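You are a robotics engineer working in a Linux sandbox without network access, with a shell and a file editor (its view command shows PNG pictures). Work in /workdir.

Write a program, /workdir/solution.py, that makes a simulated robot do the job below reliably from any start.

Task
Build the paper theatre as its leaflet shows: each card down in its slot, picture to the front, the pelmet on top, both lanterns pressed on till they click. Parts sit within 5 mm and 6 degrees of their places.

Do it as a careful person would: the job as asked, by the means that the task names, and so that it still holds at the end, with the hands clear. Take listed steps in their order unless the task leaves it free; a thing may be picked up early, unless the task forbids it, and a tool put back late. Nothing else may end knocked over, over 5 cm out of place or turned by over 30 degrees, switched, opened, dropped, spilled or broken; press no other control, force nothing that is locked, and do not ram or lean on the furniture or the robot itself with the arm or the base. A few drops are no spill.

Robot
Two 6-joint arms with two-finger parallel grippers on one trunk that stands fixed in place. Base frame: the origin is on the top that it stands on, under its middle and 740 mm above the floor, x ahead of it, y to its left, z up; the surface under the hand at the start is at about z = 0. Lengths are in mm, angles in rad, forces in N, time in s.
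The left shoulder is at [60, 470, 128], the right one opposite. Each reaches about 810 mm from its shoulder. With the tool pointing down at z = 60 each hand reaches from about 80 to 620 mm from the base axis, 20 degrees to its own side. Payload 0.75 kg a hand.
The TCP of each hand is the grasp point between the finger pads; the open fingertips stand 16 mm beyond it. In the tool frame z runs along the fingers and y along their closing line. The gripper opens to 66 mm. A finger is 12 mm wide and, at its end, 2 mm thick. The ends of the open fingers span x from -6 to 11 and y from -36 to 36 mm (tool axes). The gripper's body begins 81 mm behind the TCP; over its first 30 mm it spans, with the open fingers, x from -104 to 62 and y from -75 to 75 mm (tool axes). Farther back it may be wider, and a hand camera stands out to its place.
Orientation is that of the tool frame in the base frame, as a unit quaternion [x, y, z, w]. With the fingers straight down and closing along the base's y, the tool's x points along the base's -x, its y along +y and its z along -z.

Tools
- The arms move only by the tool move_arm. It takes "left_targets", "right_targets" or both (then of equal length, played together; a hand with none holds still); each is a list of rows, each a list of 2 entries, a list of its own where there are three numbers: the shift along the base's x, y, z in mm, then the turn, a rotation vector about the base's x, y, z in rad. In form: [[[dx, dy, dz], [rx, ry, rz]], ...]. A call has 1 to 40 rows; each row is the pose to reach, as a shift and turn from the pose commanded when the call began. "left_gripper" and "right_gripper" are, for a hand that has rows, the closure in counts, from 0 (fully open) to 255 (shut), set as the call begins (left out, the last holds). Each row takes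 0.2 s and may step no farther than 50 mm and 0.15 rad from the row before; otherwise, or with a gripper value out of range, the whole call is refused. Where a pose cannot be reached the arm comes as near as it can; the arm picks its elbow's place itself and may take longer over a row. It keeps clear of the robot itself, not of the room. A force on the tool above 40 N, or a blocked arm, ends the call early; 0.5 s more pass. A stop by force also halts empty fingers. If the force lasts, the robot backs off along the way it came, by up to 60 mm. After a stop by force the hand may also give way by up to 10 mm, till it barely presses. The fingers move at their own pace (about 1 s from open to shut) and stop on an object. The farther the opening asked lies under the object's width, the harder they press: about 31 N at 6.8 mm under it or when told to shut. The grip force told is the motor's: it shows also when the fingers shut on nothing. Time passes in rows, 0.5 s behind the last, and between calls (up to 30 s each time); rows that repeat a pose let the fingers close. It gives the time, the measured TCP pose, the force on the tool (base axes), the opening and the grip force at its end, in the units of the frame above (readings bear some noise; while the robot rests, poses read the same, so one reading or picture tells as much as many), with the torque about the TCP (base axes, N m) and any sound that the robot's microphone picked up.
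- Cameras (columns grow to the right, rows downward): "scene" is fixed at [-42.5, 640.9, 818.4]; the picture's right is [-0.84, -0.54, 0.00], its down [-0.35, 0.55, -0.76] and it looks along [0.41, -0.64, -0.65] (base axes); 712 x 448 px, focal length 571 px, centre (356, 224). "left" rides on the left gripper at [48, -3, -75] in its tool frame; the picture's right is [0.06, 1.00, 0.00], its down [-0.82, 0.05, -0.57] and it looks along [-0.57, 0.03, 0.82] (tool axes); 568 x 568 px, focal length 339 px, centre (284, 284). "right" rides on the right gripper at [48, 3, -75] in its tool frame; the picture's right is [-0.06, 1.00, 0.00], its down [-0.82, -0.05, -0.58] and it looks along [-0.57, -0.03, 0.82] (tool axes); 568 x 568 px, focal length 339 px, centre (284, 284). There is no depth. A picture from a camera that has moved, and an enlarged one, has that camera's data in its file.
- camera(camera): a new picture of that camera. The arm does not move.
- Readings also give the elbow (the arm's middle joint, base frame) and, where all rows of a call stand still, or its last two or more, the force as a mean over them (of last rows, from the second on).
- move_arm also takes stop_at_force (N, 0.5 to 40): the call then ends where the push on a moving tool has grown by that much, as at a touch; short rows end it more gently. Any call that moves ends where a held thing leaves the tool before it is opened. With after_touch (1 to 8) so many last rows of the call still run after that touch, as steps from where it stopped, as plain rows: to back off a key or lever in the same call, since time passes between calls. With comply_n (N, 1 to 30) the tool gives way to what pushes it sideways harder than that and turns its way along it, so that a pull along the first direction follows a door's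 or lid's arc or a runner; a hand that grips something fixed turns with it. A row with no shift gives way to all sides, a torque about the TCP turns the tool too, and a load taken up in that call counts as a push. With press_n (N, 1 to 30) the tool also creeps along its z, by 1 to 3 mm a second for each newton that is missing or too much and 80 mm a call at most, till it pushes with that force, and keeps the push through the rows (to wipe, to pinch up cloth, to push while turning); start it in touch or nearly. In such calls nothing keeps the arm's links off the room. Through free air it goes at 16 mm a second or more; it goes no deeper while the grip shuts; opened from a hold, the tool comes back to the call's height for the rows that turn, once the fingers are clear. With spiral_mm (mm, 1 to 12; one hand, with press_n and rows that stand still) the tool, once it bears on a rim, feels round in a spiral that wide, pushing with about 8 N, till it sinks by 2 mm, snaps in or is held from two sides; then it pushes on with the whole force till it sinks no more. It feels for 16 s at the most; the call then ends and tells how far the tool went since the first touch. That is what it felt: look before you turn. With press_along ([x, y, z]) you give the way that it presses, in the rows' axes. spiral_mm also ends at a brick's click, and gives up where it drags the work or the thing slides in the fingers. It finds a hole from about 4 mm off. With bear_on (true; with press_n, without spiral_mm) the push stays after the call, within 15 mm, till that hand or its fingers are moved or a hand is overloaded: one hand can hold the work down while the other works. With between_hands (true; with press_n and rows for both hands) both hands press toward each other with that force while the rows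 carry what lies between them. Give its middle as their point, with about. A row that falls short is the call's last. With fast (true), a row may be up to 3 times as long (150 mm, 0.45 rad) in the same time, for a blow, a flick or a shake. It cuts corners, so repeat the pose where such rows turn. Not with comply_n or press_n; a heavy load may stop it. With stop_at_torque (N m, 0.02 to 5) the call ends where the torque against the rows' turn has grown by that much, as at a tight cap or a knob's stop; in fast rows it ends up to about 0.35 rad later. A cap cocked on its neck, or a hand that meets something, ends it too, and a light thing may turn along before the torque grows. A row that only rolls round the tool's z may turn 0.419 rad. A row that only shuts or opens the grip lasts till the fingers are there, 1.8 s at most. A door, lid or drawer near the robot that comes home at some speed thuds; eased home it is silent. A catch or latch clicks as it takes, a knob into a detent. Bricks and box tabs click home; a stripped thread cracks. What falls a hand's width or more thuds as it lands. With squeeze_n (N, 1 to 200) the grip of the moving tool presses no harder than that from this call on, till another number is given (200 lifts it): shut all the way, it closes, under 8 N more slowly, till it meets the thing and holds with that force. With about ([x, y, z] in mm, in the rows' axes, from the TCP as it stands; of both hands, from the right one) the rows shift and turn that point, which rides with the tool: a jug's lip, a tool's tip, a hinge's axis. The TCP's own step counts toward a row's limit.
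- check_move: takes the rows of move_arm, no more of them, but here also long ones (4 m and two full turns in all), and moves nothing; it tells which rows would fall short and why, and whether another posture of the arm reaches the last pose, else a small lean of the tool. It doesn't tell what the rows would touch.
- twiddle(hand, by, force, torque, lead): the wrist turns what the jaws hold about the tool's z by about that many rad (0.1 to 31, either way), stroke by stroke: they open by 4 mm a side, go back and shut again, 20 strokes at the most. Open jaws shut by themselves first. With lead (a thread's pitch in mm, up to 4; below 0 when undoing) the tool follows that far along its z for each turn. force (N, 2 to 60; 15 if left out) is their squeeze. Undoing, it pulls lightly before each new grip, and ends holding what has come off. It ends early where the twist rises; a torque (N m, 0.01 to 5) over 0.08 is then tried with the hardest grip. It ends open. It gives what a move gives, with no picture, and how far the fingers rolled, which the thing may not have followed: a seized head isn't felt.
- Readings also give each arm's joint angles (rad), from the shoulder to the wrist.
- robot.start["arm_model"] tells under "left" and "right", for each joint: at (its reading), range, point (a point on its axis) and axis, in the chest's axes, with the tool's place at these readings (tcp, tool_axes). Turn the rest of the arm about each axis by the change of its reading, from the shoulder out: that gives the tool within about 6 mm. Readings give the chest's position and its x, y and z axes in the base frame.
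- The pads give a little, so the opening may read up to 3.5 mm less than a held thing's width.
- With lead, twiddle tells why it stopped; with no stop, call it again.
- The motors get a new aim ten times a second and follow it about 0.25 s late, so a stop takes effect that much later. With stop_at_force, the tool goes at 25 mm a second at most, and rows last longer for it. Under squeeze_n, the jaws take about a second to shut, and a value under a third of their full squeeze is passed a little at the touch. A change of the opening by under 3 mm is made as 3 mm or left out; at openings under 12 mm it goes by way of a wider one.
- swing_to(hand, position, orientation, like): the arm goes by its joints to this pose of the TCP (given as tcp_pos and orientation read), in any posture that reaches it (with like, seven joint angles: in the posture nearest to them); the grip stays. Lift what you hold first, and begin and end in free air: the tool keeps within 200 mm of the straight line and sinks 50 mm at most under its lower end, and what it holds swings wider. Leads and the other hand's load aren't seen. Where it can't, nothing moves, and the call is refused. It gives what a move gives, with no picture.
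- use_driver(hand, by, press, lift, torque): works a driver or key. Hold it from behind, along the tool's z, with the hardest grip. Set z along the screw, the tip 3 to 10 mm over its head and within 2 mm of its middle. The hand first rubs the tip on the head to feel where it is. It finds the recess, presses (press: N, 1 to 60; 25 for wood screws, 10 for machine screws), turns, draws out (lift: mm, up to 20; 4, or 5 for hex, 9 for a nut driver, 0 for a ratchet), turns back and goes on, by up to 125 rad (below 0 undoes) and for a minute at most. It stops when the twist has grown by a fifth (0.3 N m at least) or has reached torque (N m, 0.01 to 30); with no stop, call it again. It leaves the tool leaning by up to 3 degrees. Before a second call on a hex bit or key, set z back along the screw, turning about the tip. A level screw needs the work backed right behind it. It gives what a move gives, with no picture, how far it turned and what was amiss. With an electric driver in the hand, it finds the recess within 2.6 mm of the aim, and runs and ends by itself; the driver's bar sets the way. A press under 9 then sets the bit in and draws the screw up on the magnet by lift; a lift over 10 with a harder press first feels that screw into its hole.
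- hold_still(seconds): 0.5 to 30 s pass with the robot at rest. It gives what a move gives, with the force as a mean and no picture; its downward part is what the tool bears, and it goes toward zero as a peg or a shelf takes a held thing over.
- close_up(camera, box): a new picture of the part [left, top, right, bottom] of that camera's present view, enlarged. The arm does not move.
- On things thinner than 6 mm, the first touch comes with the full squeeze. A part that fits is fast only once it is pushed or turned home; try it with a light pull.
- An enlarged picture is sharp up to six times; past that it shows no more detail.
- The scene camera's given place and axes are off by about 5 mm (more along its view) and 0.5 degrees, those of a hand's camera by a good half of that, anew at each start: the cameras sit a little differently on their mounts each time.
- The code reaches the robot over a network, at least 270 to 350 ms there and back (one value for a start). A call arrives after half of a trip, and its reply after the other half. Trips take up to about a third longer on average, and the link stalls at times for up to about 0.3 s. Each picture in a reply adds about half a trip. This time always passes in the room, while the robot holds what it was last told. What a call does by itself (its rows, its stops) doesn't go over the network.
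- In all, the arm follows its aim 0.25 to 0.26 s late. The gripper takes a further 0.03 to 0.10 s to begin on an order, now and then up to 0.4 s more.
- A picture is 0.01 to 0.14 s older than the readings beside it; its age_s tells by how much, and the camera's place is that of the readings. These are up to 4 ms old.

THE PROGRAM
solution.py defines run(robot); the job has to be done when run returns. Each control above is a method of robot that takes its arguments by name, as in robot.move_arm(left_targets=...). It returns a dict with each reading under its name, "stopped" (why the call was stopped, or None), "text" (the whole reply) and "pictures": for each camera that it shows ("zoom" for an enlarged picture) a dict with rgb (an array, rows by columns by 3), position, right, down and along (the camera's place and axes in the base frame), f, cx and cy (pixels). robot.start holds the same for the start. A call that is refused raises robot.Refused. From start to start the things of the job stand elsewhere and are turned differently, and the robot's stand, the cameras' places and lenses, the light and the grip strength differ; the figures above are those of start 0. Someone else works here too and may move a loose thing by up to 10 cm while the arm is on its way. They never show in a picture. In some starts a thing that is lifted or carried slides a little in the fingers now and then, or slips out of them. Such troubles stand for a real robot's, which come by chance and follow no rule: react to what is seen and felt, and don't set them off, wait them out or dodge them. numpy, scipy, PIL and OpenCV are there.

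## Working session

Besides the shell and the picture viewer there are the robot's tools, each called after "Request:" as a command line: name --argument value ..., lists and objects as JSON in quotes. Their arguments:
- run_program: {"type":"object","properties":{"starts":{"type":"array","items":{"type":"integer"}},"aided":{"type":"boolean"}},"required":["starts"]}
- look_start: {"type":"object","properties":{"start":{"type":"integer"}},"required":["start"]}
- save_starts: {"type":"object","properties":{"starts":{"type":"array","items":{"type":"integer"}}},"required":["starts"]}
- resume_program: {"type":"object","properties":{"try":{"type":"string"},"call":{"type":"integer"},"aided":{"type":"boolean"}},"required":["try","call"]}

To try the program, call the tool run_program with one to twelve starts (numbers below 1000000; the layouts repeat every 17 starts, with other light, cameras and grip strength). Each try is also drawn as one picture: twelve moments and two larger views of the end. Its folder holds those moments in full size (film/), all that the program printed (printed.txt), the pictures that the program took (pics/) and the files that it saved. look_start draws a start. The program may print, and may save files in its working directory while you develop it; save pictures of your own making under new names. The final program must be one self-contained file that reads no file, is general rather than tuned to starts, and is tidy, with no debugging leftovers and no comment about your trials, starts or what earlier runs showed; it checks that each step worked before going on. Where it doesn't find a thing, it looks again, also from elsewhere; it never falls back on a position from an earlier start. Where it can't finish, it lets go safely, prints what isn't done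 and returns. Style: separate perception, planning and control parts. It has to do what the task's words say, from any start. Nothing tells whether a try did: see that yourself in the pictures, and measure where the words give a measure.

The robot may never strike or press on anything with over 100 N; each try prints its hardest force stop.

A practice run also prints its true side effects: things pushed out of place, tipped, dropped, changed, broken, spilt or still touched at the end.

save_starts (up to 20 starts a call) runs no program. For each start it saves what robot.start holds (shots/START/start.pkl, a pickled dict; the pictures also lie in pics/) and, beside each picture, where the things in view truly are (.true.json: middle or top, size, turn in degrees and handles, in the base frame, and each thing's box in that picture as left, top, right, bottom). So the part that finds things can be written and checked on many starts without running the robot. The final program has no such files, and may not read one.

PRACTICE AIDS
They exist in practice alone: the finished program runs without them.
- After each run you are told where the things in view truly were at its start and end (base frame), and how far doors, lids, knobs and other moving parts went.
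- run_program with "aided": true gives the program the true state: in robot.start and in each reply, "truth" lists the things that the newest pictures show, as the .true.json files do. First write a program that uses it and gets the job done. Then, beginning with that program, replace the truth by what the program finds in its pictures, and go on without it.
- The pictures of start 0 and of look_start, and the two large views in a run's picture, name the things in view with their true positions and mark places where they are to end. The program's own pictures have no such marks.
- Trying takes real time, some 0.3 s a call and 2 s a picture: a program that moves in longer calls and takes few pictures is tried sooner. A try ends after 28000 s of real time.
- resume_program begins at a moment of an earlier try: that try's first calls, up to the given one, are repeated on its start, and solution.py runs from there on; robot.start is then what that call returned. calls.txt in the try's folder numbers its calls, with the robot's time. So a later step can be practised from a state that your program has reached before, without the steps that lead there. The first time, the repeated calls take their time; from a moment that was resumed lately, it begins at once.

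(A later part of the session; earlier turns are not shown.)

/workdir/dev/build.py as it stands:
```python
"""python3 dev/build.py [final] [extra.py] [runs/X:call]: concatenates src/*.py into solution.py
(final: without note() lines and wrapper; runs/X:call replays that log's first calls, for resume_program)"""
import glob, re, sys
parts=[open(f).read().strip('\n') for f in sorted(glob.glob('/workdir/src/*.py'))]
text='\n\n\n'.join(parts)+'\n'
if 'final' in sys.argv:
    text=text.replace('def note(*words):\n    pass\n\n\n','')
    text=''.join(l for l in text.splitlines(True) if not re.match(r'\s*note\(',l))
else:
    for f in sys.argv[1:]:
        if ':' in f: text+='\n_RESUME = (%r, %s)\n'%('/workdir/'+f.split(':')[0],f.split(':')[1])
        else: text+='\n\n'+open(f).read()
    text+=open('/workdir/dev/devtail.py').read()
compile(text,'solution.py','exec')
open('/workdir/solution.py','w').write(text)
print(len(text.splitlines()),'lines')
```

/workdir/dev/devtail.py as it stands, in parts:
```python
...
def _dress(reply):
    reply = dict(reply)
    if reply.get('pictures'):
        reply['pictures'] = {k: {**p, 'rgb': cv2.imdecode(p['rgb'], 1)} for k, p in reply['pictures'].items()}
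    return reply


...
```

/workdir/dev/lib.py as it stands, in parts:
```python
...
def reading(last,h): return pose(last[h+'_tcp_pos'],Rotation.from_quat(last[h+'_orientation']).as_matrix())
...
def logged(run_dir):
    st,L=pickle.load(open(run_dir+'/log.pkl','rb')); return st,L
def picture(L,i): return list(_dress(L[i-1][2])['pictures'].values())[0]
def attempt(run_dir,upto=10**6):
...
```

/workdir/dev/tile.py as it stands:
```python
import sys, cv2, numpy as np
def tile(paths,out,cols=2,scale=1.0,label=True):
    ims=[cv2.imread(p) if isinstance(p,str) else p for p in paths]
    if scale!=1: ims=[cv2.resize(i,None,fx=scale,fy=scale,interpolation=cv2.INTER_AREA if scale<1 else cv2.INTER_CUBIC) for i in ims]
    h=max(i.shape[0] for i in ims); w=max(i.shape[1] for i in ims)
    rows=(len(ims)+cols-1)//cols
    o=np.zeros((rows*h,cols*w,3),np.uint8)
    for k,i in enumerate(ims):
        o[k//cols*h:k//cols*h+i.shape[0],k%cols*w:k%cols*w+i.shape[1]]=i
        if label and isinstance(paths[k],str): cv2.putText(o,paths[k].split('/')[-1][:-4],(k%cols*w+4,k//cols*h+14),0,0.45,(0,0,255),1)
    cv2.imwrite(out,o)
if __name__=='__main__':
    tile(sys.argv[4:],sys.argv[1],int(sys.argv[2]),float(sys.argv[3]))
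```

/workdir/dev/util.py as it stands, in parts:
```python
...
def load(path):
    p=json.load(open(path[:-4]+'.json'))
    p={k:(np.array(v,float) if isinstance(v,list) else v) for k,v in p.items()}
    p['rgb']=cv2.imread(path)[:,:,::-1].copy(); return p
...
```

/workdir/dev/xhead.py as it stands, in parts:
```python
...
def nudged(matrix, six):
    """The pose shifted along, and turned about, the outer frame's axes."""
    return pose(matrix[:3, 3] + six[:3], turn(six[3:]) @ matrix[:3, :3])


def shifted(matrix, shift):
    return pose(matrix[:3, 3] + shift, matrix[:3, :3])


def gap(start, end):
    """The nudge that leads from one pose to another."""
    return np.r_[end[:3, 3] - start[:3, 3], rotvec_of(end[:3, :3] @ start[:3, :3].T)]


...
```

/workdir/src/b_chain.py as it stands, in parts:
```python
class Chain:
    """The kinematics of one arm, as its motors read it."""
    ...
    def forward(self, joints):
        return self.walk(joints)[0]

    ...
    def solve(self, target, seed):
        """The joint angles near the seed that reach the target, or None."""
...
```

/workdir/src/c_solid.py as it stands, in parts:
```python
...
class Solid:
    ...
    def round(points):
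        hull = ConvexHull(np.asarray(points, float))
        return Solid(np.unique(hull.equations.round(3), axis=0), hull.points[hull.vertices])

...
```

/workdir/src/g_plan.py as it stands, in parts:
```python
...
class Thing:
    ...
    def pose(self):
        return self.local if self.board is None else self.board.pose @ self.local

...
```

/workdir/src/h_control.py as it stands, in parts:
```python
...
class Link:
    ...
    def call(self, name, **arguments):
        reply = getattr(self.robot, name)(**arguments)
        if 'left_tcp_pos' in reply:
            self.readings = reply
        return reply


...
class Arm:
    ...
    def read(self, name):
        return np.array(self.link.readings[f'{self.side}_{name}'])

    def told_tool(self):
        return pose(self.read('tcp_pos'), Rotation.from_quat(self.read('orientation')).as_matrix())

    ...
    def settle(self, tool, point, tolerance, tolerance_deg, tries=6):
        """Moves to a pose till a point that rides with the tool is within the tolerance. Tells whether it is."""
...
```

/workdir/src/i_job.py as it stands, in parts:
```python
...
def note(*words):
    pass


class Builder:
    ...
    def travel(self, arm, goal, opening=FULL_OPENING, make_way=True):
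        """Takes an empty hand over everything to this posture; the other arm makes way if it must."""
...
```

```bash
cd /workdir; cat runs/011_start12/notes.txt | grep -v travel | cut -c1-170
```

```text
[5] calibrate right [ 294.66 -101.56   22.  ] [0.01]
[7] calibrate right [ 297.89 -101.85   22.  ] [0.18 0.18]
[9] calibrate right [ 296.39 -102.29   22.  ] [1.52 1.18 1.4 ]
[11] calibrate right [ 295.62 -102.86   22.  ] [1.69 1.76 2.67 1.54]
[13] calibrate right [ 295.72 -102.6    22.  ] [1.85 1.76 2.76 1.57 0.83]
[15] calibrate right [ 295.6  -102.74   22.  ] [2.31 1.99 2.61 1.65 1.33 2.21]
[17] calibrate right [ 295.58 -102.68   22.  ] [2.08 1.92 3.07 1.53 1.47 2.23 2.  ]
[19] calibrate left [ 285.82 -116.34   22.  ] [0.02]
[21] calibrate left [ 285.24 -120.56   22.  ] [0.12 0.1 ]
[24] calibrate left [ 285.89 -118.88   22.  ] [1.12 1.13 0.68]
[26] calibrate left [ 285.59 -115.74   22.  ] [3.08 2.3  2.67 2.32]
[28] calibrate left [ 285.76 -115.92   22.  ] [3.19 2.31 3.37 2.6  5.61]
[30] calibrate left [ 286.6 -116.    22. ] [3.77 2.38 3.86 2.76 5.75 3.43]
[32] calibrate left [ 286.53 -116.64   22.  ] [4.37 3.06 3.3  2.73 5.73 3.94 3.34]
[34] rack 0 [310.48 136.17  16.04] 0.87
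[34] rack 1 [310.58 136.23  15.59] 0.39
[36] rack 1 [ 317.99 -340.78   15.85] 0.82
[38] card flower bed [-0.01  0.16  0.21  0.07  1.37  0.01] 0.98
[38] plan left tilt 24.00 [ 0.   28.13 22.67] 74.00
[41] above [ 2.6  -1.33  1.72 -0.42 -0.26  0.11]
[43] taking [ 0.79 -2.32  0.62 -0.28  0.1  -0.19]
[46] taking [ 0.91  0.02  0.29 -0.09  0.25  0.53]
[47] gripped 2.00 [-1.38 -1.41  0.58 -0.19  0.55 -0.04] 26.0
[51] stage [ 0.04 -0.45 -0.39  0.09  0.15 -0.01] 0.55
[51] held [ 0.   -0.82 -0.59 -0.08  0.    0.  ] 0.91
[52] own stage [ 0.38 -0.12  0.03 -0.08  0.    0.08] 0.58
[53]   settle [ 0.57  0.42  0.96 -0.18  0.04  0.36] [ 1.51 14.29  5.08  2.    3.    3.  ]
[54]   settle [ 0.57  0.33  0.96 -0.18  0.04  0.36] [ 1.51 14.29  5.08  2.    3.    3.  ]
[55]   settle [ 0.62 -1.1   3.57 -0.09 -0.26  0.07] [ 1.51 14.29  5.08  2.    3.    3.  ]
[56]   settle [ 0.2  -1.29  3.25 -0.08 -0.23  0.23] [ 1.51 14.29  5.7   2.    3.    3.  ]
[57]   settle [-0.3  -0.18  1.07  0.09 -0.28  0.01] [ 1.72 14.29  5.7   2.    3.    3.  ]
[58]   enter [-1.43  0.56 -7.3   0.31  0.5   0.05] [ 2.5 -5.8  4.4]
[60] stage [-0.02 -0.45 -0.41  0.13  0.13  0.07] 0.54
[60] held [ 0.   -0.28 -0.1  -0.08  0.    0.  ] 0.91
[61] own stage [ 0.56 -0.26 -0.02 -0.07 -0.    0.07] 0.62
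[62]   settle [ 0.49  1.18 -5.58  0.31  0.19 -0.15] [ 1.72 16.41  7.41  2.    2.45  1.  ]
[63]   settle [ 0.3   1.17 -3.88  0.29  0.2  -0.08] [ 2.47 16.41  8.08  2.    2.59  2.69]
[64]   settle [ 0.52 -0.37  1.35 -0.2   0.03 -0.14] [ 2.47 16.41  8.08  2.    2.59  2.69]
[65]   settle [-0.9   1.43 -1.5   0.14  0.2  -0.08] [ 2.47 17.05  5.65  2.    2.59  2.69]
[66]   settle [ 0.52  0.18  0.02 -0.12  0.14  0.01] [ 2.08 17.05  5.69  2.    2.59  2.69]
[67]   settle [-1.49 -0.55 -0.08 -0.11  0.29 -0.03] [ 1.39 17.05  5.69  2.    2.59  2.69]
[68]   enter [-0.88  0.23 -0.81 -0.11 -0.05 -0.17] [ 2.3 -4.2  6.4]
[69]   home [-0.93  0.25 -0.92  0.14  0.06 -0.15] [ 3.2 -6.   6.3]
[73] placed flower bed [-0.   -0.08  0.46  0.06  0.49  0.  ] 0.98
[76] card goose [ 0.    0.57  0.74  0.13  0.64 -0.  ] 0.96
[76] plan right tilt 24.00 [  0.   -11.63  45.67] 59.00
[79] above [ 2.04  6.02 -1.02  0.29  0.11 -0.17]
[81] taking [ 0.77 -2.33 -1.48 -0.32  0.   -0.01]
[84] taking [-1.19 -0.06  0.32 -0.25 -0.09  0.14]
[85] gripped 2.20 [-0.98 -0.06  0.12 -0.25 -0.1   0.14] 26.1
[90] stage [ 1.01 -0.3   0.3  -0.04 -0.05  0.12] 0.67
[90] held [0.   1.2  3.01 0.69 0.   0.  ] 0.99
[91] own stage [-0.23 -0.33 -0.11  0.05 -0.02  0.01] 0.50
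[92]   settle [ 0.21  1.48 -2.59 -0.16  0.26  0.17] [ 2.06 17.58  3.89  0.86  3.72  1.  ]
[93]   settle [-0.17  1.88  1.4   0.16  0.12  0.15] [ 2.06 17.58  5.88  0.86  3.72  1.  ]
[94]   settle [-0.37  0.43  0.34 -0.    0.19 -0.17] [ 2.06 17.58  5.88  0.86  3.72  1.  ]
[95]   settle [-0.84 -0.84  0.22 -0.08  0.26 -0.15] [ 2.06 18.54  5.88  0.86  3.72  1.  ]
[96]   settle [ 0.07 -0.84 -0.23 -0.02  0.51 -0.19] [ 2.06 18.54  6.21  0.86  3.72  1.  ]
[97]   settle [ 0.93  0.08  0.83 -0.09  0.32 -0.38] [ 1.65 18.54  6.21  0.86  3.72  1.  ]
[98]   enter [ 0.46 -0.89  0.08  0.12 -0.09  0.16] [-0.2  2.7  7.3]
[99]   home [-0.74 -1.59 -2.77 -0.2   0.22  0.34] [ 2.2  0.6 15.5]
[103] placed goose [-0.02  1.83  3.07 -0.09  0.91 -0.01] 0.89
[105] card owl [-0.02  0.42 -0.15  0.17  1.38  0.  ] 0.99
[105] plan left tilt 40.00 [ 0.    8.29 45.93] 119.00
[108] above [ 2.8   0.64  1.6  -0.18 -0.51 -0.18]
[110] taking [-1.6  -2.06  0.98 -0.32  0.17  0.09]
[112] taking [ 0.54  1.37  0.68 -0.16  0.36  0.62]
[113] gripped 2.50 [-0.55  0.58 -0.1   0.19  0.51  0.48] 25.8
[117] stage [ 1.13  0.09 -0.34  0.14  0.08 -0.06] 0.45
[117] held [ 0.   -0.35 -1.66  0.44  0.    0.  ] 0.69
[118] own stage [ 1.85  0.26  0.19 -0.13 -0.1  -0.  ] 0.43
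[119]   settle [ 1.27  0.3   0.72 -0.58 -0.32 -0.04] [ 2.84 14.94  5.88  2.    2.59  2.69]
[120]   settle [-1.69 -0.59  0.99 -0.53 -0.14 -0.02] [ 1.86 15.51  5.88  2.    2.59  2.69]
[121]   settle [ 0.79  0.25  0.96 -0.46 -0.1   0.31] [ 1.58 15.51  5.88  2.    2.59  2.69]
[122]   settle [ 0.11 -0.08  0.79 -0.47  0.05  0.25] [ 1.94 15.51  5.88  2.    2.59  2.69]
[123]   enter [-2.67  0.73 -4.46  0.3   0.83  0.16] [ 1.8 -0.9  8. ]
[125] stage [ 1.08  0.13 -0.37  0.14  0.1  -0.06] 0.44
[125] held [0.   0.02 0.64 0.13 0.   0.  ] 0.67
[126] own stage [ 1.96  0.27  0.6  -0.12 -0.11  0.01] 0.44
[127]   settle [-1.01 -0.6  -0.62 -0.45  0.09 -0.12] [ 1.94 18.74  6.52  1.58  2.59  2.69]
[128]   settle [ 0.86  0.32 -1.08 -0.54  0.02 -0.09] [ 1.94 19.    6.52  1.58  2.59  2.69]
[129]   settle [ 0.54  1.02 -1.65 -0.28 -0.08 -0.13] [ 1.99 19.    6.52  1.58  2.59  2.69]
[130]   settle [ 1.03 -2.98  3.87 -0.85 -0.37 -0.23] [ 1.99 19.    2.    1.58  2.59  2.69]
[131]   settle [ 0.83 -2.79  3.38 -0.85 -0.37 -0.22] [ 2.25 19.    4.73  1.58  2.59  2.69]
[132]   settle [-0.06  0.66 -2.09 -0.34 -0.11  0.06] [ 2.25 19.    4.73  1.58  2.59  2.69]
[133]   enter [ 1.62  2.91 -7.32  0.46  0.3   0.38] [ 3.5 -5.5 10.3]
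[135] stage [ 1.07 -0.06 -0.11  0.11  0.1  -0.04] 0.42
[135] held [ 0.   -0.28 -0.09 -0.86  0.    0.  ] 0.75
[136] own stage [ 2.1   0.24  0.46 -0.12 -0.13  0.  ] 0.42
[137]   settle [ 1.76  1.55 -3.83  0.77  0.07  0.25] [ 2.25 20.21  4.21  0.67  2.66  1.  ]
[138]   settle [ 1.3  -2.04  1.06  0.21 -0.11  0.48] [ 2.25 20.21  2.    0.67  2.66  1.  ]
[139]   settle [-0.29 -1.59  1.59  0.2   0.04  0.42] [ 2.25 20.21  3.57  0.67  2.66  1.  ]
[140]   settle [ 0.07 -1.13  1.18  0.11  0.01  0.09] [ 1.91 20.21  3.57  0.67  2.66  1.  ]
[141]   settle [ 0.41  0.83  0.48  0.6  -0.22 -0.08] [ 1.91 20.21  3.57  0.67  2.66  1.  ]
[142]   settle [-0.77  0.26 -0.52  0.5  -0.11 -0.48] [ 2.36 20.31  4.58  0.67  2.66  1.  ]
[143]   enter [-0.42  1.98 -7.17  0.74 -0.03  0.18] [-3.   7.1  7.7]
[144]   home [ -1.69   4.57 -11.45   1.51   0.12  -0.14] [-0.1  3.5 11. ]
[148] placed owl [-0.01  0.64 -1.06 -0.97  0.01  0.  ] 0.29
```

View /workdir/runs/011_start12/film.png

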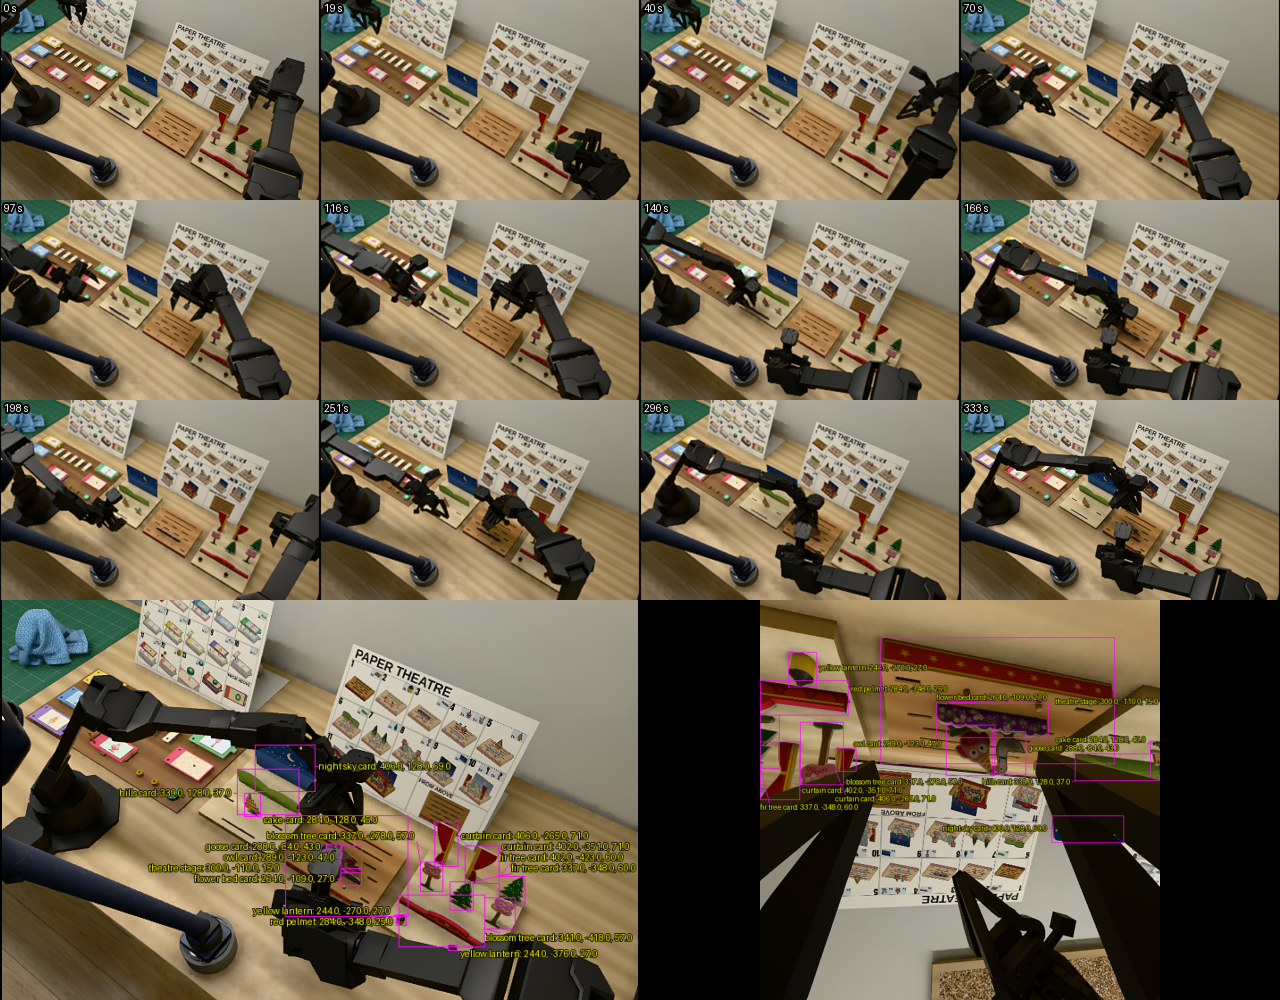

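```bash
cd /workdir && python3 dev/tile.py view/a.png 3 0.8 runs/011_start12/pics/{051,052,090,117,118,148}_*.png; ls runs/011_start12/pics/*.png | xargs -n1 basename | tr '\n' ' '
```

```text
000_left.png 000_right.png 000_scene.png 004_right.png 007_right.png 010_right.png 013_right.png 016_right.png 019_right.png 022_right.png 025_right.png 028_left.png 031_left.png 035_left.png 038_left.png 041_left.png 044_left.png 047_left.png 050_left.png 053_right.png 055_zoom.png 071_zoom.png 072_left.png 082_zoom.png 083_left.png 097_zoom.png 101_zoom.png 117_zoom.png 118_right.png 132_zoom.png 134_zoom.png 148_zoom.png 149_left.png 157_zoom.png 158_left.png 168_zoom.png 169_left.png 182_zoom.png [ WARN:0@0.009] global loadsave.cpp:275 findDecoder imread_('runs/011_start12/pics/051_*.png'): can't open/read file: check file path/integrity
[ WARN:0@0.009] global loadsave.cpp:275 findDecoder imread_('runs/011_start12/pics/052_*.png'): can't open/read file: check file path/integrity
[ WARN:0@0.009] global loadsave.cpp:275 findDecoder imread_('runs/011_start12/pics/090_*.png'): can't open/read file: check file path/integrity
Traceback (most recent call last):
  File "/workdir/dev/tile.py", line 13, in <module>
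    tile(sys.argv[4:],sys.argv[1],int(sys.argv[2]),float(sys.argv[3]))
    ~~~~^^^^^^^^^^^^^^^^^^^^^^^^^^^^^^^^^^^^^^^^^^^^^^^^^^^^^^^^^^^^^^
  File "/workdir/dev/tile.py", line 4, in tile
    if scale!=1: ims=[cv2.resize(i,None,fx=scale,fy=scale,interpolation=cv2.INTER_AREA if scale<1 else cv2.INTER_CUBIC) for i in ims]
                      ~~~~~~~~~~^^^^^^^^^^^^^^^^^^^^^^^^^^^^^^^^^^^^^^^^^^^^^^^^^^^^^^^^^^^^^^^^^^^^^^^^^^^^^^^^^^^^^^^
cv2.error: OpenCV(4.12.0) /io/opencv/modules/imgproc/src/resize.cpp:4208: error: (-215:Assertion failed) !ssize.empty() in function 'resize'
```

```bash
cd /workdir && cat > dev/pv.py <<'E'
"""python3 dev/pv.py run cols scale call...: tiles logged pictures (turned upright) into view/a.png"""
import sys,pickle,cv2,numpy as np
st,L=pickle.load(open(sys.argv[1]+'/log.pkl','rb')); cols=int(sys.argv[2]); k=float(sys.argv[3]); ims=[]
for i in map(int,sys.argv[4:]):
    p=list(L[i-1][2]['pictures'].values())[0]; im=cv2.imdecode(p['rgb'],1)[:,:,::-1]
    if p['down'][2]>0: im=im[::-1,::-1]
    im=cv2.resize(np.clip(im*1.25,0,255).astype(np.uint8),(int(568*k),)*2,interpolation=cv2.INTER_AREA); cv2.putText(im,str(i),(4,16),0,.55,(0,255,0),1); ims.append(im)
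ims+=[ims[0]*0]*(-len(ims)%cols)
cv2.imwrite('view/a.png',np.vstack([np.hstack(ims[i:i+cols]) for i in range(0,len(ims),cols)]))
E
python3 dev/pv.py runs/011_start12 3 0.8 51 52 90 117 118 148
```

```text
(no output)
```

View /workdir/view/a.png

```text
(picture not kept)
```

```bash
cd /workdir
cat > /tmp/a.py <<'E'
exec(open('/workdir/dev/lib.py').read())
D=pickle.load(open('runs/007_start12/log.pkl','rb')); st=D['start']
ch=Chain(st['arm_model']['right'],pose([0,0,128.]))
for e in D['log']:
    if e['tag'] in('creep','still','slow'):
        q=np.array(e['last']['right_joint angles'])[ch.moving]; q=ch.solve(reading(e['last'],'right'),q); c=ch.solve(e['cmd']['right'],q)
        print(e['tag'],(1e3*(c-q)).round(1))
E
python3 /tmp/a.py
```

```text
slow [ -0.7 -28.9   2.3 -13.3  -9.2  -0.8]
slow [  6.6  10.2 -13.6  -9.8   1.8   7.2]
slow [ -0.8 -29.4   8.5 -11.3 -15.2   4.4]
slow [  5.9  15.  -21.3  -7.3   6.3  10.3]
slow [  2.6 -30.5   4.8 -15.7 -11.6   0.3]
slow [  5.4   8.1 -10.5  -8.7  -3.4   4.2]
slow [  1.  -28.4   0.9 -13.   -6.3   6.5]
slow [ 4.4  6.9 -9.3 -6.8 -3.8  4.2]
still [ 3.9  5.7 -6.7 -6.8 -5.1  3.5]
creep [ 7.6 12.4 -5.4 -7.3  4.3  8.9]
creep [ 5.6 12.3 -2.6 -8.7 -1.2  8.4]
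creep [ 2.2 12.1 -4.1 -5.9  1.   1.8]
creep [  4.8  10.3  -7.3 -10.1   1.8   7. ]
creep [ 3.8 11.  -4.  -6.5  2.2  5.2]
creep [ 3.7 13.8 -4.6 -4.3  6.8  6.3]
creep [ 3.9 10.4 -1.6 -5.8  2.4  2.7]
creep [ 2.3  9.6  0.1 -1.1  3.5  4.6]
creep [ 4.5 12.3 -8.1 -8.7  5.4  6.3]
creep [ 3.  15.4 -6.  -7.1  7.3  8.9]
creep [ 6.  12.  -6.5 -7.9  3.8  6.8]
creep [ 3.7 13.5 -5.7 -5.9  6.4  5.9]
creep [  0.2   6.2 -12.7 -11.1  -4.3   2. ]
creep [ -0.6  -0.5 -14.5  -9.5   0.9  -0.4]
creep [ -0.1  -6.  -17.1 -13.7  -1.4  -0.4]
creep [ -0.2 -12.5 -13.5 -10.6  -4.3  -3. ]
creep [ -4.  -18.1 -18.1  -7.3  -2.  -10.4]
creep [  3.  -24.2 -12.4 -10.4  -8.3   5.4]
creep [  0.9 -29.9 -14.9 -13.8  -2.2   1.5]
creep [  2.1 -31.2 -12.9  -9.   -1.    1.2]
creep [  1.9 -29.4 -12.  -15.7  -2.9  -0.6]
creep [  0.8 -30.1 -12.2 -16.7  -4.9   4. ]
creep [  3.3 -31.  -12.  -15.5  -5.5   6. ]
creep [  0.7 -29.  -11.7 -13.1  -9.2   1. ]
```

```bash
cd /workdir && cat > /tmp/b.py <<'E'
exec(open('/workdir/dev/lib.py').read())
st,L=logged('runs/011_start12'); st=_dress(st)
ch={s:Chain(st['arm_model'][s],pose(st['chest position'])) for s in ('left','right')}
cmd={s:reading(st,s) for s in ch}; pq={};pc={}
for i,(n,k,r) in enumerate(L):
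    if n!='move_arm': continue
    for s in ch:
        if s+'_targets' in k:
            row=np.array(k[s+'_targets'][-1]).ravel(); cmd[s]=nudged(cmd[s],row)
            q=np.array(r[s+'_joint angles'])[ch[s].moving]
            qc=ch[s].solve(cmd[s],q); qr=ch[s].solve(reading(r,s),q)
            if (52<i<69 or 90<i<99 or 136<i<144) and s in pq: print(i+1,s[0],len(k[s+'_targets']),'daim',(1e3*(qc-pc[s])).round(1),'dq',(1e3*(qr-pq[s])).round(1),'lag',(1e3*(qc-qr)).round().astype(int))
            pq[s]=qr;pc[s]=qc
E
python3 /tmp/b.py
```

```text
54 l 2 daim [-1.1 -2.5  1.5  0.  -0.  -0. ] dq [-0.1 -0.3  0.6  0.1 -0.3 -0.1] lag [ -2 -26  -4  -7   3   9]
55 l 2 daim [-1.1 -2.3  1.1  0.  -0.  -0. ] dq [ -2.3  -1.8  13.    6.9 -10.4  -1.4] lag [ -1 -27 -15 -14  13  10]
56 l 2 daim [ -0.2  -4.2 -12.7   0.   -0.   -0. ] dq [-1.3 -0.2 -0.7  1.2  1.3 -4.6] lag [  0 -31 -27 -15  12  15]
57 l 2 daim [ 3.6 -3.4 -3.   0.  -0.  -0. ] dq [-0.1 -0.3 -6.   0.   3.1  4.8] lag [  4 -34 -24 -15   8  10]
58 l 5 daim [  2.9  39.7  25.7  -7.1 -26.3  -1.2] dq [  3.1   0.6   9.8 -10.9 -20.2   1.9] lag [  4   5  -9 -11   2   7]
59 l 4 daim [ -0.2 -44.7 -31.5  -1.9  41.5  15.3] dq [  1.1  -9.4 -10.5  -4.1  31.   18.2] lag [  3 -30 -30  -9  13   4]
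62 l 2 daim [ 1.9 35.5 -7.6 -0.   0.   0. ] dq [ 1.4 -0.8 -4.7  2.1 -3.5 -5.4] lag [  3   6 -32 -11  16  10]
63 l 2 daim [-6.1  7.6 18.5  4.2 -8.8 -9.9] dq [-0.4  2.3  1.7  0.9 -3.5 -2.8] lag [ -2  12 -16  -8  11   2]
64 l 2 daim [-1.2  5.3  1.6 -0.  -0.   0. ] dq [-0.3  6.4  3.4 -0.9 -0.9  1. ] lag [ -3  10 -17  -7  12   1]
65 l 2 daim [ -0.5 -34.3 -17.4   0.   -0.    1. ] dq [-1.2  0.5 -8.5  0.2  1.8 -2.2] lag [ -3 -24 -26  -7  10   5]
66 l 2 daim [ 5.4 -1.2 17.1 -0.   1.8  0. ] dq [ 1.6 -1.2  5.7 -0.9  0.   0.4] lag [  1 -24 -15  -6  12   4]
67 l 2 daim [-5.  -0.   0.  -0.   0.   0.4] dq [-3.  -0.7  0.9 -1.7 -1.1 -2.2] lag [ -1 -24 -16  -5  13   7]
68 l 5 daim [  0.7  46.5  17.   11.2 -29.1  -9.3] dq [ -0.1  15.1   8.8   8.8 -21.2  -4.6] lag [ 0  8 -8 -2  5  2]
69 l 3 daim [  2.8   8.1   8.3   2.9 -16.1  -4.4] dq [ -0.1   3.1  13.3   3.9 -20.7  -6.3] lag [  3  13 -13  -3  10   4]
92 r 3 daim [  0.4  16.7  12.9 -11.6 -19.8   6.5] dq [  0.3   5.2  20.5 -11.  -22.1   7.1] lag [  4  13  -2 -14 -10   8]
93 r 3 daim [  1.6  10.6 -14.2  -0.    0.    0. ] dq [-0.6  9.6 -0.4 -0.4 -2.8 -1.7] lag [  6  14 -16 -14  -8  10]
94 r 2 daim [ 2.8 -0.2 -4.  -0.  -0.   0. ] dq [ 0.3  1.2 -4.9  2.9  2.4 -6.5] lag [  9  12 -15 -16 -10  16]
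95 r 2 daim [  1.2 -34.2  -0.4   0.   -0.   -0. ] dq [ 1.2  2.4 -3.4 -0.5 -1.3  1.5] lag [  9 -24 -12 -16  -9  15]
96 r 2 daim [ 0.4 -3.4 15.6 -0.   0.   0. ] dq [ 4.5 -3.5  2.9 -6.8 -2.9  6.9] lag [  4 -24   1  -9  -6   8]
97 r 2 daim [-5.4 -1.1  2.1 -0.  -0.  -0. ] dq [ -2.5  -0.5   5.2   8.4  -1.2 -11.4] lag [  2 -25  -3 -18  -5  19]
98 r 5 daim [ -2.9  57.7   8.8  14.9 -29.7 -13. ] dq [  0.   23.    4.9   9.2 -21.8  -1.8] lag [ -1  10   1 -12 -13   8]
99 r 3 daim [ -0.   11.4   8.7   8.5 -18.7 -11.2] dq [ -0.3   2.7   6.5   4.5 -16.8  -5.2] lag [ -1  19   4  -8 -14   2]
138 l 2 daim [-3.5  5.3  9.5  0.   0.4 -5.1] dq [ -4.1   1.7   9.2   4.6   2.6 -10.8] lag [ -4   8 -15 -18   5  14]
139 l 2 daim [ -0.4   4.3 -13.4   0.   -0.   -0. ] dq [-1.1  3.6 -4.6 -2.9 -0.3  0.7] lag [ -4   9 -23 -15   5  13]
140 l 2 daim [ 6.   0.6 -4.8  0.  -0.  -0. ] dq [ 2.5  0.4 -2.9 -9.1  0.3 14.6] lag [  0   9 -25  -6   5  -1]
141 l 2 daim [ 0.7  0.6 -3.8  0.  -0.  13.3] dq [-0.1  1.1 -0.4 11.  -6.3 -3.8] lag [  1   8 -29 -16  11  16]
142 l 2 daim [ -5.  -43.1  10.2   0.   -1.   -0. ] dq [  0.2  -2.4  -0.  -10.5  -0.7  12.9] lag [ -4 -32 -19  -6  11   3]
143 l 5 daim [  6.1  57.9   4.6   7.9 -16.3 -17.8] dq [ -1.    9.9  -0.7  18.3  -6.6 -27.3] lag [  3  16 -13 -16   1  13]
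144 l 5 daim [  0.    8.    8.2   8.1 -14.5 -11.9] dq [  0.2   3.2   3.3  11.6 -19.7  -8.1] lag [  2  20  -8 -20   6   9]
```

```bash
cd /workdir && cat > /tmp/b.py <<'E'
exec(open('/workdir/dev/lib.py').read())
st,L=logged('runs/011_start12'); st=_dress(st)
ch={s:Chain(st['arm_model'][s],pose(st['chest position'])) for s in ('left','right')}
cmd={s:reading(st,s) for s in ch}; pq={};pc={};pT={}
for i,(n,k,r) in enumerate(L):
    if n!='move_arm': continue
    for s in ch:
        if s+'_targets' in k:
            row=np.array(k[s+'_targets'][-1]).ravel(); cmd[s]=nudged(cmd[s],row)
            q=np.array(r[s+'_joint angles'])[ch[s].moving]
            qc=ch[s].solve(cmd[s],q); T=reading(r,s)
            if (52<i<58 or 92<i<97 or 136<i<143) and s in pq: print(i+1,s[0],'daim',(1e3*(qc-pc[s])).round().astype(int),'dq',(1e3*(q-pq[s])).round().astype(int),'dT',(gap(pT[s],T)*[1,1,1,1e3,1e3,1e3]).round(1),'T-fk',(gap(ch[s].forward(q),T)*[1,1,1,1e3,1e3,1e3]).round(1))
            pq[s]=q;pc[s]=qc;pT[s]=T
print(L[140][2]['left_orientation'],L[140][2]['left_tcp_pos'],L[140][2]['left_joint angles'],L[140][2]['left_elbow'])
E
python3 /tmp/b.py
```

```text
54 l daim [-1 -3  2  0  0  0] dq [ 0 -2  1  0  0  0] dT [0.  0.1 0.  0.  0.  0. ] T-fk [ 0.4  0.1 -0.3  0.6 -0.8 -0. ]
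55 l daim [-1 -2  1  0  0  0] dq [-2  0 11  5 -9 -1] dT [ 0.   1.5 -2.7 -1.4  5.4  4.6] T-fk [ 0.3  0.2  0.2 -1.2  0.2  0.7]
56 l daim [  0  -4 -13   0   0   0] dq [-1  0  0  3  0 -6] dT [ 0.5  0.2  0.3  0.1 -0.6 -2.8] T-fk [ 0.6  0.4  0.4 -0.3 -0.6  1.5]
57 l daim [ 4 -3 -3  0  0  0] dq [ 0 -2 -5  0  3  4] dT [ 0.4 -1.   2.1 -3.2  0.9  4. ] T-fk [ 0.7  0.2 -0.3  0.5  0.1  2.3]
58 l daim [  3  40  26  -7 -26  -1] dq [  3   0  10 -14 -22   5] dT [  0.5  -0.7  -2.6  -4.7 -13.2  -1.6] T-fk [ 0.1  0.3 -0.6  1.5  2.5  0.1]
94 r daim [ 3  0 -4  0  0  0] dq [ 0  2 -4  3  0 -7] dT [ 0.2  1.3  1.   2.7 -0.9  5.6] T-fk [-0.1  0.1  0.2  0.2 -0.7  0.8]
95 r daim [  1 -34   0   0   0   0] dq [ 0  2 -3  0 -2  0] dT [ 0.4  1.2  0.1  1.4 -1.3 -0.2] T-fk [-0.5  0.3  0.1 -0.5 -0.   1. ]
96 r daim [ 0 -3 16  0  0  0] dq [ 5 -4  2 -7 -2  5] dT [-1.1  0.1  0.5 -1.  -4.5  0.6] T-fk [-0.4  0.  -0.3 -0.9  1.1 -1.6]
97 r daim [-5 -1  2  0  0  0] dq [ -1   0   5   9   0 -10] dT [-0.7 -1.  -1.1  1.2  3.7  3.6] T-fk [ 0.3 -0.2 -0.2 -0.2 -0.8 -1.9]
138 l daim [-3  5  9  0  0 -5] dq [-3  4  7  3  1 -8] dT [ 0.8  3.  -4.9 10.5  2.7 -3.8] T-fk [-0.2  0.2  0.2  0.5  0.3 -2.4]
139 l daim [  0   4 -13   0   0   0] dq [ 0  3 -6 -5  0  1] dT [ 1.4 -0.5 -0.5 -0.1 -2.7  1. ] T-fk [ 0.1  0.6 -0.6  1.2  2.6 -0.7]
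140 l daim [ 6  1 -5  0  0  0] dq [ 2  0 -1 -4  0  9] dT [-0.4 -0.6  0.5  1.1  0.6  5.8] T-fk [ 0.5  0.4 -0.3  1.9  1.3  1.4]
141 l daim [ 1  1 -4  0  0 13] dq [ 0  0  0  7 -3  0] dT [-0.2 -1.4  0.6 -8.5  4.3  2.7] T-fk [ 0.6 -0.2 -0.4 -1.4  0.9  1. ]
142 l daim [ -5 -43  10   0  -1   0] dq [ 0 -1  0 -7  0 10] dT [ 1.   0.4  1.1  1.1 -2.   6.8] T-fk [ 0.9 -0.2  0.4 -1.9 -1.1  2.2]
143 l daim [  6  58   5   8 -16 -18] dq [ -2  10   0  16 -11 -24] dT [ -0.4  -1.4  -4.5  -3.2  -1.3 -11.7] T-fk [-0.4 -0.2  0.4 -0.1  0.5 -2.3]
[0.683, 0.642, -0.228, 0.264] [279.8, -134.2, 88.1] [1.147, 0.668, 0.0, 1.196, 0.415, 0.646, -0.74] [156.0, 258.1, 326.3]
```

```bash
cd /workdir && cat > /tmp/a.py <<'E'
exec(open('/workdir/dev/lib.py').read())
D=pickle.load(open('runs/007_start12/log.pkl','rb')); st=D['start']; t=0
for e in D['log']:
    if e['tag'] in('swing','back','T'):
        c=e['cmd']['right'] if e['tag']!='swing' else pose(e['k']['position'],Rotation.from_quat(e['k']['orientation']).as_matrix())
        print(e['tag'],round(e['last']['clock']-t,1),(gap(c,reading(e['last'],'right'))*[1,1,1,1e3,1e3,1e3]).round(1))
    t=e['last']['clock']
print([e['text'] for e in D['log'] if e['tag']=='swing'][0][:300])
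E
python3 /tmp/a.py
cat > dev/x1.py <<'E'
def _experiment(self):
    arm=self.arms['left']; link=arm.link
    T=pose([279.8,-134.2,190],Rotation.from_quat([0.683,0.642,-0.228,0.264]).as_matrix())
    self.travel(arm,arm.chain.solve(T,np.array([1.147,0.5,1.196,0.415,0.8,-0.74])))
    def show(tag):
        q=arm.read('joint angles')[arm.chain.moving]; P=arm.told_tool()
        note(tag,(gap(show.P,P)*[1,1,1,1e3,1e3,1e3]).round(1),(1e3*(q-show.q)).round().astype(int),link.readings['clock'])
        show.q,show.P=q,P
    show.q,show.P=arm.read('joint angles')[arm.chain.moving],arm.told_tool()
    def rows(d,n=2): link.call('move_arm',left_targets=[[list(d),[0,0,0]]]*n)
    for i in range(4): link.call('hold_still',seconds=1); show('still')
    for i in range(8): rows([0,0,0]); show('zero')
    for i in range(6): rows([0,0,0.05*(-1)**i]); show('tiny')
    for i in range(14): rows([0.4,0,0]); show('x+')
    for i in range(14): rows([-0.4,0,0]); show('x-')
    for d in ([0,0,0],[1,0,0],[0,1,0],[0,0,-1],[0,0,0],[-1,0,2],[0,0,0]):
        P=shifted(T,np.array(d,float))
        link.call('swing_to',hand='left',position=P[:3,3].tolist(),orientation=Rotation.from_matrix(P[:3,:3]).as_quat().tolist())
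        note('swing',(gap(P,arm.told_tool())*[1,1,1,1e3,1e3,1e3]).round(1),link.readings['clock']); show('  s')
    for i in range(2): link.call('hold_still',seconds=1); show('still')
    for i in range(3): rows([0,0,0]); show('zero')
    for i in range(8): rows([0,0,-2]); show('z-')
Builder.build=_experiment
E
python3 dev/build.py dev/x1.py
```

```text
back 3.5 [-2.4 -4.3  0.1  1.7 15.3 -7.5]
T 3.2 [ 0.9 -0.6  4.5 11.3  0.  -1.4]
back 3.5 [-3.1 -5.4 -0.3 -1.2 15.2 -4.8]
T 3.2 [ 0.4 -1.6  4.3 14.1  2.8 -2.8]
back 3.5 [-3.1 -3.3  0.9  4.4 18.  -4.5]
T 3.2 [-0.5 -0.6  2.8  9.9  4.2 -1.4]
back 3.4 [-1.6 -4.  -0.3  1.7 12.4 -6.2]
T 3.3 [ 0.5 -0.6  4.8  9.9  1.4 -0. ]
swing 1.1 [ 0.4 -0.6 -0.7 -1.4  1.4  0. ]
back 1.2 [ -2.3  -2.8 -15.9 -38.3  31.9   1.4]
T 3.3 [ 1.1  0.1 -0.4  1.4 -1.4  1.4]
swing 1.1 [ 0.9 -0.1 -0.8  0.   0.   1.4]
back 1.4 [ -4.1  -1.5 -16.1 -38.4  31.8   2.8]
T 3.3 [ 1.9  0.  -1.1  0.  -5.7 -0. ]
swing 1.1 [ 1.7 -0.2 -1.4  0.  -5.7  0. ]
back 1.2 [ -3.2  -2.8 -18.4 -45.4  30.4   1.1]
T 3.3 [ 1.9 -0.5 -1.3 -2.8 -2.8  2.8]
clock: 146.6
left_tcp_pos: [396.8, 469.7, 270.2]
left_orientation: [0.001, 1.0, 0.001, -0.004]
left_contact_force: [-0.7, -0.3, 0.1]
left_moment: [-0.01, 0.0, 0.0]
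left_gripper_width: 65.9
left_gripper_force: 0.0
left_joint angles: [0.002, -0.061, 0.0, 1.503, -0.002, 1.71, -0.002]
left_elbow: [100.9
1334 lines
```

Request:
run_program --starts '[12]'

```text
start 12: the program ran to its end; ended at 93 s after 67 calls; force stops 0; side effects: none; picture: runs/012_start12/film.png
truly, at the start (base frame, mm): flower bed card middle [234.0, 128.0, 21.0], turned -90.0 degrees; goose card middle [284.0, 58.0, 37.0], turned -90.0 degrees; owl card middle [284.0, 198.0, 40.0], turned -90.0 degrees; cake card middle [284.0, 128.0, 45.0], turned -90.0 degrees; hills card middle [339.0, 128.0, 37.0], turned -90.0 degrees; night sky card middle [406.0, 128.0, 69.0], turned -90.0 degrees; blossom tree card middle [337.0, -278.0, 57.0], turned -90.0 degrees; blossom tree card middle [341.0, -418.0, 57.0], turned -90.0 degrees; fir tree card middle [337.0, -348.0, 60.0], turned -90.0 degrees; fir tree card middle [402.0, -423.0, 60.0], turned -90.0 degrees; curtain card middle [402.0, -351.0, 71.0], turned -90.0 degrees; curtain card middle [406.0, -265.0, 71.0], turned -90.0 degrees; red pelmet middle [284.0, -348.0, 25.0], turned -90.0 degrees; yellow lantern middle [244.0, -270.0, 27.0], turned -101.0 degrees; yellow lantern middle [244.0, -376.0, 27.0], turned -86.0 degrees; spacer strip middle [362.0, 450.0, 15.0], turned -90.0 degrees
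truly, at the end (base frame, mm): flower bed card middle [234.0, 128.0, 21.0], turned -90.0 degrees; goose card middle [284.0, 58.0, 37.0], turned -90.0 degrees; owl card middle [284.0, 198.0, 40.0], turned -90.0 degrees; cake card middle [284.0, 128.0, 45.0], turned -90.0 degrees; hills card middle [339.0, 128.0, 37.0], turned -90.0 degrees; night sky card middle [406.0, 128.0, 69.0], turned -90.0 degrees; blossom tree card middle [337.0, -278.0, 57.0], turned -90.0 degrees; blossom tree card middle [341.0, -418.0, 57.0], turned -90.0 degrees; fir tree card middle [337.0, -348.0, 60.0], turned -90.0 degrees; fir tree card middle [402.0, -423.0, 60.0], turned -90.0 degrees; curtain card middle [402.0, -351.0, 71.0], turned -90.0 degrees; curtain card middle [406.0, -265.0, 71.0], turned -90.0 degrees; red pelmet middle [284.0, -348.0, 25.0], turned -90.0 degrees; yellow lantern middle [244.0, -270.0, 27.0], turned -101.0 degrees; yellow lantern middle [244.0, -376.0, 27.0], turned -86.0 degrees; theatre stage middle [299.0, -110.0, 15.0], turned -90.0 degrees
```

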